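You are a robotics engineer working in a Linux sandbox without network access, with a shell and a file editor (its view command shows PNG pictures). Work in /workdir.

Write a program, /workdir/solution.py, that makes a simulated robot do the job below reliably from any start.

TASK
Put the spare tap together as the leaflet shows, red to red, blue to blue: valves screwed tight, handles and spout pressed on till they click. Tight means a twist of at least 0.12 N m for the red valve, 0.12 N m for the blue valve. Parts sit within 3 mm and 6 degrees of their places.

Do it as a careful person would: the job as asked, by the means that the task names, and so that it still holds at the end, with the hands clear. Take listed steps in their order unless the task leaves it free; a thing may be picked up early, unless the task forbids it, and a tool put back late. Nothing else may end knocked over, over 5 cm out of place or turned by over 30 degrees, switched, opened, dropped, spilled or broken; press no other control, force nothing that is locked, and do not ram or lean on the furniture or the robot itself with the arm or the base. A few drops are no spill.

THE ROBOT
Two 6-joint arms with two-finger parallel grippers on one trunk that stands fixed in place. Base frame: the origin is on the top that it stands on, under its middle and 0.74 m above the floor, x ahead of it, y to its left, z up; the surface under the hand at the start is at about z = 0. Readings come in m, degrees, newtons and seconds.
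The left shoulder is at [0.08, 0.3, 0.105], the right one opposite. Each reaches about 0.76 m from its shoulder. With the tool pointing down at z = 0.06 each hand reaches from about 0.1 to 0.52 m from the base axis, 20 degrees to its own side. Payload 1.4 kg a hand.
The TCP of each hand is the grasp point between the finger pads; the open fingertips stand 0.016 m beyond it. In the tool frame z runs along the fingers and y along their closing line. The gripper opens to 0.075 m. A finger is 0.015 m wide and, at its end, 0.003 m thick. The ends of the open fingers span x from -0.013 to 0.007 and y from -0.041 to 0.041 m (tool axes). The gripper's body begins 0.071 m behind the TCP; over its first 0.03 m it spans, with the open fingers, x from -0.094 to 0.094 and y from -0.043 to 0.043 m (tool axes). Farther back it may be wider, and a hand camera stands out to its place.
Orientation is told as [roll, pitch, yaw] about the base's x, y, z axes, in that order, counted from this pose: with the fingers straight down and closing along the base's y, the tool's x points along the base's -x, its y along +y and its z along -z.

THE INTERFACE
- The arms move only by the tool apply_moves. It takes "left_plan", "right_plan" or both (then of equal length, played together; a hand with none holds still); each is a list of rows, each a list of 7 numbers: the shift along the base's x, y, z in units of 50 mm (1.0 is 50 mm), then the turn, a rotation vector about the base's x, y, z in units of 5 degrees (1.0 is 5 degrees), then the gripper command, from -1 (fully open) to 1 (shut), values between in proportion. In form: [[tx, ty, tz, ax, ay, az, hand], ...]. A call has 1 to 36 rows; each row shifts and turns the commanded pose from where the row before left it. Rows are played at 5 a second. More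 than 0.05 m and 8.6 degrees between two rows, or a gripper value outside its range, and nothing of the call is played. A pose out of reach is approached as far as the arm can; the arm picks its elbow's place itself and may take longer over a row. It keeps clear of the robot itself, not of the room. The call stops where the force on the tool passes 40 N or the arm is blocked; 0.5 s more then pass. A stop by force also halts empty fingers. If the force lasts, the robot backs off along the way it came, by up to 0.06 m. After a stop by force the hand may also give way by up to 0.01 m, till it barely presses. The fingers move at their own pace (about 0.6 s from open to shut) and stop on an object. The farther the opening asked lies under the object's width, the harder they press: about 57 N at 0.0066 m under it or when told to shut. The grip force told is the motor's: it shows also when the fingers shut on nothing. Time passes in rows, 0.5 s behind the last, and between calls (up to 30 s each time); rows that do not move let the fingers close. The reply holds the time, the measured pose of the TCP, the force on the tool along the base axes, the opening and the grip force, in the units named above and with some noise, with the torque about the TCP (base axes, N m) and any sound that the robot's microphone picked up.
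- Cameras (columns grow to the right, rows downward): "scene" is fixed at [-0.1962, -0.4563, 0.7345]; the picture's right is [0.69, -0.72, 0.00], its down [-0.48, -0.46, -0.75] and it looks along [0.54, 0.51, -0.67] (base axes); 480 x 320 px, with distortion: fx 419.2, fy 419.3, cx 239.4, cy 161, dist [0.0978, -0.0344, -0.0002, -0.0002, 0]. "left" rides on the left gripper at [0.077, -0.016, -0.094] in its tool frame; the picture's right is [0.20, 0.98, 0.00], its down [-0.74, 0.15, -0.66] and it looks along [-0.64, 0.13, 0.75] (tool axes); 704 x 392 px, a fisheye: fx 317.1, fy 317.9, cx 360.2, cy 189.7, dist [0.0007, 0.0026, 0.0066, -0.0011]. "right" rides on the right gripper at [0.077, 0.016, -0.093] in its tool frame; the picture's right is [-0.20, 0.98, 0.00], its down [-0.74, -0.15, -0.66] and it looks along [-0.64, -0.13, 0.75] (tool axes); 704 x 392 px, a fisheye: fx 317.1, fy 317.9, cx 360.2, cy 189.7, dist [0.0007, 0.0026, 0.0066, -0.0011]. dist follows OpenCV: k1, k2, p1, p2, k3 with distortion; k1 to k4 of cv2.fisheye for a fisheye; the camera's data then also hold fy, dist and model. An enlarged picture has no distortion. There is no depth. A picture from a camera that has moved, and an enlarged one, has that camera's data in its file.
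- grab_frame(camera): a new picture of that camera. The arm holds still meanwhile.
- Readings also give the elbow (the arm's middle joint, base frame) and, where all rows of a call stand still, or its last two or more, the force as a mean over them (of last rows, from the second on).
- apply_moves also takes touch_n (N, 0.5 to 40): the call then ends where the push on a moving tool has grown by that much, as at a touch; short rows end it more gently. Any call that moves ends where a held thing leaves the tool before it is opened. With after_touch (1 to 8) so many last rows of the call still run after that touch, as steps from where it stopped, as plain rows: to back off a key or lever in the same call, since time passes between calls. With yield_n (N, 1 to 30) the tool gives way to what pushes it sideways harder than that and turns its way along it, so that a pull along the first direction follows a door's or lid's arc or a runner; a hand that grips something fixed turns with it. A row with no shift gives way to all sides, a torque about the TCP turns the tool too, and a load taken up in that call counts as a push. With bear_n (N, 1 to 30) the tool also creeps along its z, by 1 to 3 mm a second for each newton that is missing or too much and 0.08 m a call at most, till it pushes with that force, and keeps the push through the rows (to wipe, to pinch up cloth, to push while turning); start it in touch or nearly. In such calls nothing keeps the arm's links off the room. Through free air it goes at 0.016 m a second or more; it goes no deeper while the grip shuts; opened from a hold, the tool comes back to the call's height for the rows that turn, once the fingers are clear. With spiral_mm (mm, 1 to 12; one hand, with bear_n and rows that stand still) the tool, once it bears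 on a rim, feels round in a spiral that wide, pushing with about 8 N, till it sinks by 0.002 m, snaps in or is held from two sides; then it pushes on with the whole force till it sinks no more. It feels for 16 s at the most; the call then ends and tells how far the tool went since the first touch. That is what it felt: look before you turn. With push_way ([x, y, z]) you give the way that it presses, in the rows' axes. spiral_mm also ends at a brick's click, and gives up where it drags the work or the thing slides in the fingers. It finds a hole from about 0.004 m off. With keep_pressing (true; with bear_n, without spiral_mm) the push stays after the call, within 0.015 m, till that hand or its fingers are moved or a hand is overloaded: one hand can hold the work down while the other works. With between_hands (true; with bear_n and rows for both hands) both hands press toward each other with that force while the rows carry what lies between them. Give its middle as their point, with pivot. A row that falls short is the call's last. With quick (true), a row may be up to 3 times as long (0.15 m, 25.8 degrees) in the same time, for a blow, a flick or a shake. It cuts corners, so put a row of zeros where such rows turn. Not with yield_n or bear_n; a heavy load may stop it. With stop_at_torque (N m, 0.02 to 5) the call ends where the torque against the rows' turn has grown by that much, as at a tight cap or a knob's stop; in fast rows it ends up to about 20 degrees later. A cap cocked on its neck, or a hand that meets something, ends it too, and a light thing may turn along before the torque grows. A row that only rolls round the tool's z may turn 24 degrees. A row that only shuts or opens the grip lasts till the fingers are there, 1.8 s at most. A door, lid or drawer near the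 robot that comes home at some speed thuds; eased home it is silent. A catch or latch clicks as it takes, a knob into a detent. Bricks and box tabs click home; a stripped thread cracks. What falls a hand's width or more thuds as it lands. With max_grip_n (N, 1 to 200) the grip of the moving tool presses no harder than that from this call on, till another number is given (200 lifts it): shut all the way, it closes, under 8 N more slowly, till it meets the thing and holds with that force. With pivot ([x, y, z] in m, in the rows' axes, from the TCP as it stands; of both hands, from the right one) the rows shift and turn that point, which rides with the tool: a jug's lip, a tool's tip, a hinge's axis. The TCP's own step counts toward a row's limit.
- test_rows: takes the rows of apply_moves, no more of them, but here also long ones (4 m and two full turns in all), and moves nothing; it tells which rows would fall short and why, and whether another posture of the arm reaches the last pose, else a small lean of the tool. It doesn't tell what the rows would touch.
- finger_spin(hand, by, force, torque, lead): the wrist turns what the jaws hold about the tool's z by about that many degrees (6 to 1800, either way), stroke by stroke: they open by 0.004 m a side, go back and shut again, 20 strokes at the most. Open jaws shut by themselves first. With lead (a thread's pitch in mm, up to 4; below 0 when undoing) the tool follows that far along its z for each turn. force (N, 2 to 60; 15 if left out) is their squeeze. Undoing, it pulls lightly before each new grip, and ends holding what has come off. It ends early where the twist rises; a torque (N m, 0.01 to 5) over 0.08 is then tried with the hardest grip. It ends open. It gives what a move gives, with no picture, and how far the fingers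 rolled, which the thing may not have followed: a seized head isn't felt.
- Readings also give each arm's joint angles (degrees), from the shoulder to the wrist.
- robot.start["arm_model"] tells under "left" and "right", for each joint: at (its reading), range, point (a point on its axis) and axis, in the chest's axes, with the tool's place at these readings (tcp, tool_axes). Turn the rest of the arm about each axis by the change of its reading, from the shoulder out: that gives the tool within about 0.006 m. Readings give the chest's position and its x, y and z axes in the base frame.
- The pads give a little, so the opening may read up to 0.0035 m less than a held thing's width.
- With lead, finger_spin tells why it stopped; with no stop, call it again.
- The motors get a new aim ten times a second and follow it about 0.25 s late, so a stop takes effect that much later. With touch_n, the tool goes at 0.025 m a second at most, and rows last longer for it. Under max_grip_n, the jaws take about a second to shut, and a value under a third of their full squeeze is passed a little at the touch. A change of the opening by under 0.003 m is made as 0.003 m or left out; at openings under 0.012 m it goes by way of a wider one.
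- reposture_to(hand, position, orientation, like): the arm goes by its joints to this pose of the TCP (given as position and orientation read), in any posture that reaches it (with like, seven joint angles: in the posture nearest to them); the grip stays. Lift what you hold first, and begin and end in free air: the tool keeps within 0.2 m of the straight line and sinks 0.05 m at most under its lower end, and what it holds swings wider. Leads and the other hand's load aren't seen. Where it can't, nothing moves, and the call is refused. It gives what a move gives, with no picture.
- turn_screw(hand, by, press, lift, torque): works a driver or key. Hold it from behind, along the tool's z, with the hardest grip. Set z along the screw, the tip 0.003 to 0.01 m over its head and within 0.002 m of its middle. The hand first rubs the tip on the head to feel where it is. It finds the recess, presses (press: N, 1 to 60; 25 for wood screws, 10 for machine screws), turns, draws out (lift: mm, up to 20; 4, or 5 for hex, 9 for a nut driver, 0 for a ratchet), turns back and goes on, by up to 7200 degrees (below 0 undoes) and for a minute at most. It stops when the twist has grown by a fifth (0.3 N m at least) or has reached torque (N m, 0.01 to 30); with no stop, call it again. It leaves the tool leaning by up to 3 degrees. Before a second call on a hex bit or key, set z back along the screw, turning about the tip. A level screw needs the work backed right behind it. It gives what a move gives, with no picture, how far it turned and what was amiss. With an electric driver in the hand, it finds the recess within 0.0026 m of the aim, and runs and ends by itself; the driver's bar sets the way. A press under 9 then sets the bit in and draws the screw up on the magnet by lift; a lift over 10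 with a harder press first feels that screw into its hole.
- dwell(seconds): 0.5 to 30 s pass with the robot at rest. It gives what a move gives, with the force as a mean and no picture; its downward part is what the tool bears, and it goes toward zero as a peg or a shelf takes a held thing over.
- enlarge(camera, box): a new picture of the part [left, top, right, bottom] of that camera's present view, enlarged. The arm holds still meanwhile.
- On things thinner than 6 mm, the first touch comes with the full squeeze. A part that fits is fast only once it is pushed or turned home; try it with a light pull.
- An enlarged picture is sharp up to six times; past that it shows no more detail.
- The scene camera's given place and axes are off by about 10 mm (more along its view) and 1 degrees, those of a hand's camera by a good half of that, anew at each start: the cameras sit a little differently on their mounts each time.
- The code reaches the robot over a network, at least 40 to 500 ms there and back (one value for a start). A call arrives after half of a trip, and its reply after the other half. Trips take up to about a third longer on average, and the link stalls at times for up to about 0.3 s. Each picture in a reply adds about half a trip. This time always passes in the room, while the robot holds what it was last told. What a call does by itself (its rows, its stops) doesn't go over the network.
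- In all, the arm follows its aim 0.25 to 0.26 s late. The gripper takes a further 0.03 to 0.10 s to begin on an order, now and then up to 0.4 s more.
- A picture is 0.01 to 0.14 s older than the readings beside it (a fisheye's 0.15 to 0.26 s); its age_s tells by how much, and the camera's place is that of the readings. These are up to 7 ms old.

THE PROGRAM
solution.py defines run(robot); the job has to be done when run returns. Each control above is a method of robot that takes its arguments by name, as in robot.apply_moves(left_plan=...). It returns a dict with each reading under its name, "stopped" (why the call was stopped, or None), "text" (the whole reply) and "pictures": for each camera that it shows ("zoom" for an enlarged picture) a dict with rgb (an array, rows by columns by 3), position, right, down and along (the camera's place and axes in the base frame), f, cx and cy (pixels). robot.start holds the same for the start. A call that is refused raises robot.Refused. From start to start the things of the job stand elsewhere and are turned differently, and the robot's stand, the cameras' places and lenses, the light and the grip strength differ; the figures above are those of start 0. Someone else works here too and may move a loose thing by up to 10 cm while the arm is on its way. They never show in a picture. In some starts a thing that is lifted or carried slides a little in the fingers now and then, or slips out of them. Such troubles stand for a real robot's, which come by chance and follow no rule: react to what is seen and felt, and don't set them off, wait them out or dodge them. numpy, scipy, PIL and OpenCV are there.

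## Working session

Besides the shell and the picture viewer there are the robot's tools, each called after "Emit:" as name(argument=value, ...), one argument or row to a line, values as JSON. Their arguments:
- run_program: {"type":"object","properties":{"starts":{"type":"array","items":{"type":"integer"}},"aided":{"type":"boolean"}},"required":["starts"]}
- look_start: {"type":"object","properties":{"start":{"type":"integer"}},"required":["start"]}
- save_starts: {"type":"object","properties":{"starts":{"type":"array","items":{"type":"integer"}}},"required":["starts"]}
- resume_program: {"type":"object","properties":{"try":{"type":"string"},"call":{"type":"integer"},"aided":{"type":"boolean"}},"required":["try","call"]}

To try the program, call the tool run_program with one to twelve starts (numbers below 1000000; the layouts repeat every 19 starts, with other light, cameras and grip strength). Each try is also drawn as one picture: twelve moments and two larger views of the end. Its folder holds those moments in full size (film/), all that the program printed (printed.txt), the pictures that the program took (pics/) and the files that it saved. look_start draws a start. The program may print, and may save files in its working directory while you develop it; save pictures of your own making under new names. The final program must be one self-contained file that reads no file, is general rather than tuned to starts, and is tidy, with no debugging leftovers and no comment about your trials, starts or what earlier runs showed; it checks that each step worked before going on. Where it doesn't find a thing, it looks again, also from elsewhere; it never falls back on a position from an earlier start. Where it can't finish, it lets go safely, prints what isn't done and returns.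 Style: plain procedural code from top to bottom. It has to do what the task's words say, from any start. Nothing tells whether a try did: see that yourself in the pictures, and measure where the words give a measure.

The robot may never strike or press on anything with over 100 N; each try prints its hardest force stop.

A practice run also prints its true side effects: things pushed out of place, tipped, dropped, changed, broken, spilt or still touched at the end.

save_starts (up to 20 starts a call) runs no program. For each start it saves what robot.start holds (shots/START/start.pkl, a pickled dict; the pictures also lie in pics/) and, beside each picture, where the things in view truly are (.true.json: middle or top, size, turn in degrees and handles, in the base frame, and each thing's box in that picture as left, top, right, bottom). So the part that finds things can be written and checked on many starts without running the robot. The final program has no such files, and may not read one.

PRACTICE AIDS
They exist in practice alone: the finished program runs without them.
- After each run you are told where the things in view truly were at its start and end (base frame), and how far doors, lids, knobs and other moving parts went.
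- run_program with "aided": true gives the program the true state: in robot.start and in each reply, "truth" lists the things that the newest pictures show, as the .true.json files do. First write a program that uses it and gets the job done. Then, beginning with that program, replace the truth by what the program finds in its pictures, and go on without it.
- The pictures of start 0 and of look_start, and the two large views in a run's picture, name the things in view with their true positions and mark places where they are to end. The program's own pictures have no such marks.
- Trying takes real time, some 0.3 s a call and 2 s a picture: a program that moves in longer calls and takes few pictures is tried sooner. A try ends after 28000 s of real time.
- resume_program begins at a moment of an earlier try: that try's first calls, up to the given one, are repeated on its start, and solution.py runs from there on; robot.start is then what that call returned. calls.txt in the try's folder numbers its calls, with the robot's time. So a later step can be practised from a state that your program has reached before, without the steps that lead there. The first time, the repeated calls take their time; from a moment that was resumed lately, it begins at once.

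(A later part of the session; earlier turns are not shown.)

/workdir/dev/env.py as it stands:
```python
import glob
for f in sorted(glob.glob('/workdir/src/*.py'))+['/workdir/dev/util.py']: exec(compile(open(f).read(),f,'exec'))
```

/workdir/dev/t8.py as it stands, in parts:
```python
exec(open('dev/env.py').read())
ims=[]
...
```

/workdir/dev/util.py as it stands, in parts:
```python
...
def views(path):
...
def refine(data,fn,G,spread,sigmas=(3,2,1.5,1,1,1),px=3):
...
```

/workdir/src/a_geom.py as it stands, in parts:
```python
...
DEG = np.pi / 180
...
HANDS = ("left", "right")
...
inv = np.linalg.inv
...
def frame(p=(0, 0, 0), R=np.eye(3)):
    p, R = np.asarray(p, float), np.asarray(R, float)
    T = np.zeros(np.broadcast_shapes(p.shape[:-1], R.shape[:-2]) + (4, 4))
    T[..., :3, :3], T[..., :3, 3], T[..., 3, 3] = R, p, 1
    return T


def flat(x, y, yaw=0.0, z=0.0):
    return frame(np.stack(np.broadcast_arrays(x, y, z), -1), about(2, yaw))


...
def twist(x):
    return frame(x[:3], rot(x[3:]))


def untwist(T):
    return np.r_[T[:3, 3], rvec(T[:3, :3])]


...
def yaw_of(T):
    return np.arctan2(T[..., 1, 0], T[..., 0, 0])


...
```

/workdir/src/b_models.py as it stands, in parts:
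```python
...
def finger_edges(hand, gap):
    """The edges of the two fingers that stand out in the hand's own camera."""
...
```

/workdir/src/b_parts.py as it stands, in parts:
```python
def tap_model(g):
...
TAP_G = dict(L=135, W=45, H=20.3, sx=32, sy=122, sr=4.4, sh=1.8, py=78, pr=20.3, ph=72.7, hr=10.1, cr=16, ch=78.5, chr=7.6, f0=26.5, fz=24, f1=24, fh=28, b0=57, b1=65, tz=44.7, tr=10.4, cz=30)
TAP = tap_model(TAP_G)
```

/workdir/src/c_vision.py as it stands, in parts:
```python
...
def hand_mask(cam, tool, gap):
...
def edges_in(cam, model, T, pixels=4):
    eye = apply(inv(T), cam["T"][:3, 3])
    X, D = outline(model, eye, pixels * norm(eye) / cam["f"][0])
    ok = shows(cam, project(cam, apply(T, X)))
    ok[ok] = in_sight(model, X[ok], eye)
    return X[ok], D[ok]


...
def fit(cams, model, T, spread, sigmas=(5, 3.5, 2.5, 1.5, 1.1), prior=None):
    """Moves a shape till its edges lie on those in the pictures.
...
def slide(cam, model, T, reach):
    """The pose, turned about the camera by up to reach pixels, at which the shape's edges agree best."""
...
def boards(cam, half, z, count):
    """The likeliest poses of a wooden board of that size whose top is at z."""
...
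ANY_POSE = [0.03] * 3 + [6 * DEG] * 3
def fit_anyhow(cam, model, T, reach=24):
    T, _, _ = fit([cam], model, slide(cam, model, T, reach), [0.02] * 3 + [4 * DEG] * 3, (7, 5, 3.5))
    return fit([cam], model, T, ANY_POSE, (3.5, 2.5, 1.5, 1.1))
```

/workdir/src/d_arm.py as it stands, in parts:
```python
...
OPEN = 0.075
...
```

Emit:
run_program(
  starts=[5,7,8,10],
  aided=true,
)

```text
start 5: the program ran to its end; ended at 94 s after 59 calls; force stops 0; side effects: none; picture: runs/009_start5/film.png
truly, at the start (base frame, m): valve shroud middle [0.336, 0.282, 0.014], turned -16.0 degrees; valve shroud middle [0.172, 0.022, 0.014], turned -85.0 degrees; red valve middle [0.442, -0.315, 0.013], turned 172.0 degrees; red cross handle middle [0.419, 0.223, 0.014], turned -49.0 degrees; blue valve middle [0.27, -0.12, 0.013], turned -57.0 degrees; blue cross handle middle [0.43, 0.084, 0.014], turned -32.0 degrees; swan spout middle [0.218, -0.215, 0.089], turned -87.0 degrees; valve holder middle [0.279, -0.282, 0.014], turned -82.0 degrees; filter spout middle [0.387, 0.498, 0.085], turned -30.0 degrees; hose connector middle [0.32, 0.53, 0.036], turned -90.0 degrees; spout holder middle [0.36, 0.53, 0.013], turned -90.0 degrees; tap leaflet middle [0.601, 0.113, 0.133], turned -92.0 degrees; flow knob middle [0.23, 0.53, 0.011], turned -90.0 degrees; filter housing middle [0.425, 0.635, 0.051], turned -90.0 degrees; filter housing middle [0.33, 0.635, 0.051], turned -90.0 degrees; filter housing middle [0.235, 0.635, 0.051], turned -90.0 degrees
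truly, at the end (base frame, m): valve shroud middle [0.336, 0.282, 0.014], turned -16.0 degrees; valve shroud middle [0.172, 0.022, 0.014], turned -85.0 degrees; red valve middle [0.442, -0.315, 0.013], turned 172.0 degrees; red cross handle middle [0.419, 0.223, 0.014], turned -49.0 degrees; blue valve middle [0.27, -0.12, 0.013], turned -57.0 degrees; blue cross handle middle [0.43, 0.084, 0.014], turned -32.0 degrees; swan spout middle [0.218, -0.215, 0.089], turned -87.0 degrees; filter spout middle [0.387, 0.498, 0.085], turned -30.0 degrees; hose connector middle [0.32, 0.53, 0.036], turned -90.0 degrees; valve holder middle [0.279, -0.282, 0.014], turned -82.0 degrees; flow knob middle [0.23, 0.53, 0.011], turned -90.0 degrees; filter housing middle [0.235, 0.635, 0.051], turned -90.0 degrees; spout holder middle [0.36, 0.53, 0.013], turned -90.0 degrees; filter housing middle [0.33, 0.635, 0.051], turned -90.0 degrees; filter housing middle [0.425, 0.635, 0.051], turned -90.0 degrees
left 9
right 9

start 7: the program ran to its end; ended at 72 s after 59 calls; force stops 0; side effects: none; picture: runs/009_start7/film.png
truly, at the start (base frame, m): valve shroud middle [0.154, 0.21, 0.014], turned -95.0 degrees; valve shroud middle [0.222, 0.313, 0.014], turned 171.0 degrees; red valve middle [0.229, -0.169, 0.013], turned -93.0 degrees; red cross handle middle [0.564, 0.314, 0.014], turned 150.0 degrees; blue valve middle [0.209, -0.047, 0.011], turned 172.0 degrees; blue cross handle middle [0.383, -0.042, 0.014], turned 135.0 degrees; swan spout middle [0.368, -0.153, 0.089], turned -97.0 degrees; valve holder middle [0.415, -0.23, 0.014], turned -93.0 degrees; filter spout middle [0.387, 0.448, 0.085], turned -30.0 degrees; spout holder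 middle [0.36, 0.48, 0.013], turned -90.0 degrees; hose connector middle [0.32, 0.48, 0.036], turned -90.0 degrees; flow knob middle [0.23, 0.48, 0.011], turned -90.0 degrees; filter housing middle [0.425, 0.585, 0.051], turned -90.0 degrees; filter housing middle [0.33, 0.585, 0.051], turned -90.0 degrees; tap leaflet middle [0.583, -0.019, 0.133], turned -92.0 degrees; filter housing middle [0.235, 0.585, 0.051], turned -90.0 degrees
truly, at the end (base frame, m): valve shroud middle [0.154, 0.21, 0.014], turned -95.0 degrees; valve shroud middle [0.222, 0.313, 0.014], turned 171.0 degrees; red valve middle [0.229, -0.169, 0.013], turned -93.0 degrees; red cross handle middle [0.564, 0.314, 0.014], turned 150.0 degrees; blue valve middle [0.209, -0.047, 0.011], turned 172.0 degrees; blue cross handle middle [0.383, -0.042, 0.014], turned 135.0 degrees; swan spout middle [0.368, -0.153, 0.089], turned -97.0 degrees; filter spout middle [0.387, 0.448, 0.085], turned -30.0 degrees; hose connector middle [0.32, 0.48, 0.036], turned -90.0 degrees; flow knob middle [0.23, 0.48, 0.011], turned -90.0 degrees; filter housing middle [0.235, 0.585, 0.051], turned -90.0 degrees; filter housing middle [0.33, 0.585, 0.051], turned -90.0 degrees; spout holder middle [0.36, 0.48, 0.013], turned -90.0 degrees; filter housing middle [0.425, 0.585, 0.051], turned -90.0 degrees; valve holder middle [0.415, -0.23, 0.014], turned -93.0 degrees
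left 9
right 9

start 8: the program ran to its end; ended at 79 s after 61 calls; force stops 0; side effects: none; picture: runs/009_start8/film.png
truly, at the start (base frame, m): valve shroud middle [0.396, -0.043, 0.014], turned 158.0 degrees; valve shroud middle [0.397, 0.107, 0.014], turned 74.0 degrees; red valve middle [0.367, -0.193, 0.013], turned -130.0 degrees; red cross handle middle [0.112, 0.112, 0.014], turned 128.0 degrees; blue valve middle [0.435, -0.228, 0.013], turned 168.0 degrees; blue cross handle middle [0.206, -0.002, 0.014], turned -107.0 degrees; swan spout middle [0.263, -0.351, 0.089], turned -80.0 degrees; filter spout middle [0.387, 0.348, 0.085], turned -30.0 degrees; valve holder middle [0.331, -0.41, 0.014], turned -76.0 degrees; hose connector middle [0.32, 0.38, 0.036], turned -90.0 degrees; spout holder middle [0.36, 0.38, 0.013], turned -90.0 degrees; flow knob middle [0.23, 0.38, 0.011], turned -90.0 degrees; tap leaflet middle [0.6, -0.105, 0.133], turned -88.0 degrees; filter housing middle [0.425, 0.485, 0.051], turned -90.0 degrees; filter housing middle [0.33, 0.485, 0.051], turned -90.0 degrees; filter housing middle [0.235, 0.485, 0.051], turned -90.0 degrees
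truly, at the end (base frame, m): valve shroud middle [0.396, -0.043, 0.014], turned 158.0 degrees; valve shroud middle [0.397, 0.107, 0.014], turned 74.0 degrees; red valve middle [0.367, -0.193, 0.013], turned -130.0 degrees; red cross handle middle [0.112, 0.112, 0.014], turned 128.0 degrees; blue valve middle [0.435, -0.228, 0.013], turned 168.0 degrees; blue cross handle middle [0.206, -0.002, 0.014], turned -107.0 degrees; swan spout middle [0.263, -0.351, 0.089], turned -80.0 degrees; filter spout middle [0.387, 0.348, 0.085], turned -30.0 degrees; valve holder middle [0.331, -0.41, 0.014], turned -76.0 degrees; spout holder middle [0.36, 0.38, 0.013], turned -90.0 degrees
left 9
short left [-59.  41.  43.  83.  -7. 109.] [-59.  40.  45.  82.  -7. 109.]
right 9

start 10: the program ran to its end; ended at 84 s after 59 calls; force stops 0; side effects: none; picture: runs/009_start10/film.png
truly, at the start (base frame, m): valve shroud middle [0.448, 0.256, 0.014], turned 39.0 degrees; valve shroud middle [0.469, 0.335, 0.014], turned 179.0 degrees; red valve middle [0.262, -0.09, 0.013], turned 93.0 degrees; red cross handle middle [0.135, 0.522, 0.014], turned -121.0 degrees; blue valve middle [0.415, -0.125, 0.013], turned 77.0 degrees; blue cross handle middle [0.378, 0.366, 0.014], turned -91.0 degrees; swan spout middle [0.397, 0.069, 0.089], turned -104.0 degrees; tap leaflet middle [0.608, 0.138, 0.133], turned -89.0 degrees; valve holder middle [0.435, -0.013, 0.014], turned -100.0 degrees; filter spout middle [0.387, 0.648, 0.085], turned -30.0 degrees; spout holder middle [0.36, 0.68, 0.013], turned -90.0 degrees; hose connector middle [0.32, 0.68, 0.036], turned -90.0 degrees; flow knob middle [0.23, 0.68, 0.011], turned -90.0 degrees
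truly, at the end (base frame, m): valve shroud middle [0.448, 0.256, 0.014], turned 39.0 degrees; valve shroud middle [0.469, 0.335, 0.014], turned 179.0 degrees; red valve middle [0.262, -0.09, 0.013], turned 93.0 degrees; red cross handle middle [0.135, 0.522, 0.014], turned -121.0 degrees; blue valve middle [0.415, -0.125, 0.013], turned 77.0 degrees; blue cross handle middle [0.378, 0.366, 0.014], turned -91.0 degrees; swan spout middle [0.397, 0.069, 0.089], turned -104.0 degrees; filter spout middle [0.387, 0.648, 0.085], turned -30.0 degrees; flow knob middle [0.23, 0.68, 0.011], turned -90.0 degrees; spout holder middle [0.36, 0.68, 0.013], turned -90.0 degrees
left 9
right 9
short right [54. 40. 45. 76. 41.  8.] [54. 38. 47. 74. 41.  9.]
```

```bash
cd /workdir; cat > dev/t9.py <<'E'
exec(open('dev/env.py').read())
out={}
for d in sorted(glob.glob('runs/009_*')):
    V=views(d)
    for h in HANDS:
        W=[c for c in V if c['hand']==h]; m=finger_edges(h,OPEN); M=[]
        for c in W[:6]:
            T,q,_=fit([c],m,frame(slide(c,m,c['tool'],30)[:3,3],c['tool'][:3,:3]),[.006]*3+[.35*DEG]*3,(8,6,4,2.5,1.5,1.1),prior=c['tool']); M.append(untwist(inv(c['tool'])@T))
        M=twist(np.median(M,0))
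        for c in W: c['hidden']=c['blind']|hand_mask(c,c['tool']@M,OPEN); c['M']=M
        tap=max([fit_anyhow(c,TAP,B) for c in W[:4] for B in boards(c,[.045,.135],.02,4)],key=lambda r:r[1])[0]
        for c in W:
            T,q,H=max([fit_anyhow(c,TAP,t,50) for t in (tap,flat(*tap[:2,3],yaw_of(tap)))],key=lambda r:r[1]); c.update(tap=T,q=q,H=H)
        out[d[-2:],h]=W; print(d,h,np.array([c['q'] for c in W]))
        for c in W:
            for k in list(c):
                if isinstance(k,tuple): del c[k]
D=[dict(c=c,g=dict(T=c['tap'],T0=c['tap'],spread=[.02]*3+[.1]*3)) for W in out.values() for c in W[4:13:2] if c['q']>.55]
G=refine(D,tap_model,TAP_G,{k:2 for k in TAP_G if k not in('L','cz')})
res={}
for k,W in out.items():
    res[k]=[]
    for c in W:
        T,q,H=fit([c],tap_model(G),c['tap'],ANY_POSE,(2,1.5,1.1,1.1))
        res[k].append(dict(tap=T,q=q,H=H,tool=c['tool'],cam=c['T'],M=c['M'],hist=c['hist'],n=len(edges_in(c,TAP,T)[0])))
pickle.dump(res,open('v/calib.pkl','wb'))
E
python3 dev/t9.py
```

```text
runs/009_start10 left [0.78 0.69 0.76 0.76 0.71 0.62 0.65 0.7  0.62 0.65 0.74 0.73 0.69 0.67 0.67]
runs/009_start10 right [0.7  0.68 0.77 0.77 0.59 0.53 0.64 0.65 0.62 0.64 0.66 0.65 0.5  0.5  0.5 ]
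runs/009_start5 left [0.76 0.73 0.8  0.81 0.73 0.66 0.75 0.67 0.71 0.73 0.71 0.72 0.75 0.75 0.75]
runs/009_start5 right [0.69 0.68 0.72 0.75 0.67 0.69 0.69 0.7  0.7  0.67 0.67 0.73 0.68 0.68 0.67]
runs/009_start7 left [0.77 0.74 0.77 0.76 0.71 0.67 0.54 0.74 0.5  0.45 0.5  0.75 0.32 0.5  0.51]
runs/009_start7 right [0.68 0.69 0.69 0.73 0.62 0.66 0.67 0.67 0.69 0.65 0.71 0.58 0.43 0.4  0.39]
runs/009_start8 left [0.73 0.67 0.76 0.81 0.71 0.67 0.68 0.62 0.66 0.69 0.69 0.65 0.66 0.66 0.66]
runs/009_start8 right [0.78 0.72 0.72 0.7  0.62 0.63 0.7  0.7  0.65 0.56 0.65 0.64 0.66 0.68 0.67]
quality 0.71 dict(L=135.00, W=44.80, H=21.31, sx=32.01, sy=122.17, sr=4.37, sh=1.77, py=78.00, pr=20.03, ph=74.00, hr=10.10, cr=16.00, ch=79.95, chr=7.54, f0=26.96, fz=24.73, f1=23.89, fh=29.30, b0=59.74, b1=68.47, tz=45.12, tr=9.80, cz=30.00)
unsure {}
```

```bash
cd /workdir; ls; ls src dev; wc -l src/*.py dev/*.py; cat src/a_geom.py src/b_models.py src/b_parts.py
```

```text
dev
pics
runs
shots
solution.py
src
start0
v
dev:
base.py
cam.py
env.py
fit.py
mini.py
mont.py
sheet.py
t1.py
t2.py
t3.py
t4.py
t5.py
t6.py
t7.py
t8.py
t9.py
util.py

src:
a_geom.py
b_models.py
b_parts.py
c_vision.py
d_arm.py
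  136 src/a_geom.py
  102 src/b_models.py
   13 src/b_parts.py
  202 src/c_vision.py
  175 src/d_arm.py
   44 dev/base.py
   28 dev/cam.py
    2 dev/env.py
  141 dev/fit.py
   17 dev/mini.py
   18 dev/mont.py
   14 dev/sheet.py
   10 dev/t1.py
   29 dev/t2.py
   17 dev/t3.py
   15 dev/t4.py
   36 dev/t5.py
   23 dev/t6.py
   12 dev/t7.py
   11 dev/t8.py
   26 dev/t9.py
   50 dev/util.py
 1121 total
import cv2
import numpy as np
from scipy.spatial.transform import Rotation

MM = 1e-3
DEG = np.pi / 180
UP = np.array([0.0, 0.0, 1.0])
HANDS = ("left", "right")
SIDE = {"left": 1.0, "right": -1.0}
inv = np.linalg.inv
norm = np.linalg.norm


class Trouble(Exception):
    """A step did not work out."""


# ---------------------------------------------------------------- frames

def unit(v):
    v = np.asarray(v, float)
    return v / (norm(v, axis=-1, keepdims=True) + 1e-12)


def rot(v):
    return Rotation.from_rotvec(np.asarray(v, float)).as_matrix()


def rvec(R):
    return Rotation.from_matrix(R).as_rotvec()


def about(axis, angle):
    """Rotations about x, y or z (0, 1, 2) for any array of angles."""
    angle = np.asarray(angle, float)
    i, j = (axis + 1) % 3, (axis + 2) % 3
    R = np.zeros(angle.shape + (3, 3))
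    R[..., axis, axis] = 1
    R[..., i, i] = R[..., j, j] = np.cos(angle)
    R[..., j, i] = np.sin(angle)
    R[..., i, j] = -np.sin(angle)
    return R


def frame(p=(0, 0, 0), R=np.eye(3)):
    p, R = np.asarray(p, float), np.asarray(R, float)
    T = np.zeros(np.broadcast_shapes(p.shape[:-1], R.shape[:-2]) + (4, 4))
    T[..., :3, :3], T[..., :3, 3], T[..., 3, 3] = R, p, 1
    return T


def flat(x, y, yaw=0.0, z=0.0):
    return frame(np.stack(np.broadcast_arrays(x, y, z), -1), about(2, yaw))


def apply(T, X):
    X = np.asarray(X, float)
    if T.ndim == 2:
        return X @ T[:3, :3].T + T[:3, 3]
    return X @ np.swapaxes(T[..., :3, :3], -1, -2) + T[..., None, :3, 3]


def twist(x):
    return frame(x[:3], rot(x[3:]))


def untwist(T):
    return np.r_[T[:3, 3], rvec(T[:3, :3])]


def shifted(T, d):
    return frame(T[..., :3, 3] + d, T[..., :3, :3])


def raised(T, height):
    return shifted(T, UP * height)


def yaw_of(T):
    return np.arctan2(T[..., 1, 0], T[..., 0, 0])


def wrap(angle, period=2 * np.pi):
    return (angle + period / 2) % period - period / 2


def swing(a, b):
    """The smallest rotation that takes direction a to direction b."""
    axis = np.cross(unit(a), unit(b))
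    return rot(unit(axis) * np.arctan2(norm(axis), unit(a) @ unit(b)))


def angle_between(a, b):
    return np.arccos(np.clip((unit(a) * unit(b)).sum(-1), -1, 1))


# ---------------------------------------------------------------- cameras

def camera_of(picture):
    u, _, vt = np.linalg.svd(np.array([picture["right"], picture["down"], picture["along"]], float).T)
    return {"T": frame(picture["position"], u @ vt), "rgb": np.asarray(picture["rgb"]),
            "f": np.array([picture["f"], picture.get("fy", picture["f"])]),
            "c": np.array([picture["cx"], picture["cy"]]),
            "fisheye": picture.get("model") == "fisheye",
            "dist": np.array(picture.get("dist", [0] * 4), float)}


def stretch(cam, t):
    k, s = cam["dist"], t * t
    if cam["fisheye"]:
        return 1 + s * (k[0] + s * (k[1] + s * (k[2] + s * k[3])))
    s = np.minimum(s, 1.5)
    return 1 + s * (k[0] + s * k[1])


def project(cam, X):
    Y = (X - cam["T"][:3, 3]) @ cam["T"][:3, :3]
    r = np.hypot(Y[..., 0], Y[..., 1]) + 1e-12
    t = np.arctan2(r, Y[..., 2]) if cam["fisheye"] else r / np.maximum(Y[..., 2], 1e-4)
    return Y[..., :2] * (t * stretch(cam, t) / r)[..., None] * cam["f"] + cam["c"]


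def rays(cam, uv):
    m = (np.asarray(uv, float) - cam["c"]) / cam["f"]
    d = t = norm(m, axis=-1) + 1e-12
    for _ in range(6):
        t = d / stretch(cam, t)
    t = t if cam["fisheye"] else np.arctan(t)
    return np.concatenate([m * (np.sin(t) / d)[..., None], np.cos(t)[..., None]], -1) @ cam["T"][:3, :3].T


def on_level(cam, uv, z):
    eye, r = cam["T"][:3, 3], rays(cam, uv)
    return eye + r * ((z - eye[2]) / np.minimum(r[..., 2], -1e-3))[..., None]


# ---------------------------------------------------------------- shapes (drawn in mm)

def lathe(at, profile, rings=None, R=np.eye(3)):
    """A turned solid from (radius, height) pairs; rings are the circles that show as edges."""
    return {"kind": "lathe", "T": frame(np.array(at) * MM, R), "profile": np.array(profile, float) * MM,
            "rings": np.array(profile if rings is None else rings, float).reshape(-1, 2) * MM}


def box(at, half, R=np.eye(3)):
    return {"kind": "box", "T": frame(np.array(at) * MM, R), "half": np.array(half, float) * MM}


def wire(points):
    return {"kind": "wire", "T": np.eye(4), "points": np.array(points, float) * MM}


def bow(at, radius, tube):
    """The upper half of a ring that stands in the x-z plane."""
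    return {"kind": "bow", "T": frame(np.array(at) * MM), "radius": radius * MM, "tube": tube * MM}


def placed(model, T):
    return [{**solid, "T": T @ solid["T"]} for solid in model]


def inside(model, X, skin=0.3 * MM):
    hit = np.zeros(X.shape[:-1], bool)
    for solid in model:
        Y = (X - solid["T"][:3, 3]) @ solid["T"][:3, :3]
        x, y, z = np.moveaxis(Y, -1, 0)
        if solid["kind"] == "box":
            hit |= (np.abs(Y) < solid["half"] - skin).all(-1)
        elif solid["kind"] == "lathe":
            r, h = solid["profile"].T
            hit |= (z > h[0] + skin) & (z < h[-1] - skin) & (np.hypot(x, y) < np.interp(z, h, r) - skin)
        elif solid["kind"] == "bow":
            hit |= (z > 0) & (np.hypot(np.hypot(x, z) - solid["radius"], y) < solid["tube"] - skin)
    return hit


def outline(model, eye, step):
    """Points and directions of all creases and silhouettes as seen from eye, hidden ones too."""
    points, ways = [], []

    def add(T, X, D):
        points.append(apply(T, X))
        ways.append(np.broadcast_to(D, X.shape) @ T[:3, :3].T)

    def line(T, a, b):
        n = max(1, round(norm(b - a) / step))
        add(T, a + (b - a) * (np.arange(n)[:, None] + 0.5) / n, unit(b - a))

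    for solid in model:
        T = solid["T"]
        e = (eye - T[:3, 3]) @ T[:3, :3]
        if solid["kind"] == "box":
            for k in range(3):
                for corner in ((1, 1, 1), (1, 1, -1), (1, -1, 1), (1, -1, -1)):
                    a = np.roll(corner, k) * solid["half"]
                    line(T, a, a * np.roll((-1, 1, 1), k))
        elif solid["kind"] == "wire":
            for a, b in zip(solid["points"][:-1], solid["points"][1:]):
                line(T, a, b)
        elif solid["kind"] == "bow":
            a = np.linspace(0, np.pi, max(8, int(np.pi * solid["radius"] / step)))
            middle = np.c_[np.cos(a), 0 * a, np.sin(a)] * solid["radius"]
            along = np.c_[-np.sin(a), 0 * a, np.cos(a)]
            across = np.cross(along, e - middle)
            toward = np.cross(unit(across), along)
            lean = np.minimum(solid["tube"] / norm(across, axis=1, keepdims=True), 1)
            for s in (-1, 1):
                add(T, middle + solid["tube"] * (s * unit(across) * np.sqrt(1 - lean ** 2) + toward * lean), along)
        else:
            for r, z in solid["rings"]:
                a = np.linspace(0, 2 * np.pi, max(8, int(2 * np.pi * r / step)), endpoint=False)
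                add(T, np.c_[r * np.cos(a), r * np.sin(a), 0 * a + z], np.c_[-np.sin(a), np.cos(a), 0 * a])
            for (r0, z0), (r1, z1) in zip(solid["profile"][:-1], solid["profile"][1:]):
                c = (r0 + (r1 - r0) / max(z1 - z0, 1e-6) * (e[2] - z0)) / (np.hypot(e[0], e[1]) + 1e-9)
                if z1 - z0 > 2 * MM and abs(c) < 1:
                    for a in np.arctan2(e[1], e[0]) + np.array([-1, 1]) * np.arccos(c):
                        line(T, about(2, a) @ [r0, 0, z0], about(2, a) @ [r1, 0, z1])
    return np.vstack(points), np.vstack(ways)


SIGHT_STEPS = np.r_[0.8, 1.5, np.arange(2.5, 20, 1.5), np.arange(20, 60, 3), np.arange(60, 170, 7)] * MM


def in_sight(model, X, eye):
    return ~inside(model, X[:, None] + unit(eye - X)[:, None] * SIGHT_STEPS[:, None]).any(1)


def finger_edges(hand, gap):
    """The edges of the two fingers that stand out in the hand's own camera."""
    edges = []
    for s in (-1, 1):
        points = [(7.8, 20.8, -48.7), (7.4, 6.25, -12.8), (6, 2.1, 16), (6, 0, 16)]
        if gap > 0.01 and gap / 2 + s * SIDE[hand] * 0.016 > 0.012:
            points += [(-5.8, 0, 17), (-24.8, 0.3, -5), (-46.6, 1.8, -30)]
        edges.append(wire([(x, s * (y + gap / MM / 2), z) for x, y, z in points]))
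    return edges


def tap_model(g):
    m = [box((0, 0, g['H'] / 2), (g['W'], g['L'], g['H'] / 2))]
    for a in (-1, 1):
        for b in (-1, 1):
            m.append(lathe((a * g['sx'], b * g['sy'], g['H']), [(g['sr'], 0), (g['sr'], g['sh'])], [(g['sr'], g['sh'])]))
        m.append(lathe((0, a * g['py'], 0), [(g['f0'], g['H']), (g['f0'], g['fz']), (g['f1'], g['fh']), (g['pr'], g['fh'] + .01), (g['pr'], g['ph'])],
                       [(g['f0'], g['fz']), (g['f1'], g['fh']), (g['pr'], g['ph']), (g['hr'], g['ph']), (g['pr'] + .2, g['b0']), (g['pr'] + .2, g['b1'])]))
    m.append(lathe((0, 0, 0), [(g['cr'], g['cz']), (g['cr'], g['ch'])], [(g['cr'], g['ch']), (g['chr'], g['ch'])]))
    m.append(lathe((0, 0, g['tz']), [(g['tr'], -g['py']), (g['tr'], g['py'])], [], about(0, 90 * DEG)))
    return m
TAP_G = dict(L=135, W=45, H=20.3, sx=32, sy=122, sr=4.4, sh=1.8, py=78, pr=20.3, ph=72.7, hr=10.1, cr=16, ch=78.5, chr=7.6, f0=26.5, fz=24, f1=24, fh=28, b0=57, b1=65, tz=44.7, tr=10.4, cz=30)
TAP = tap_model(TAP_G)
```

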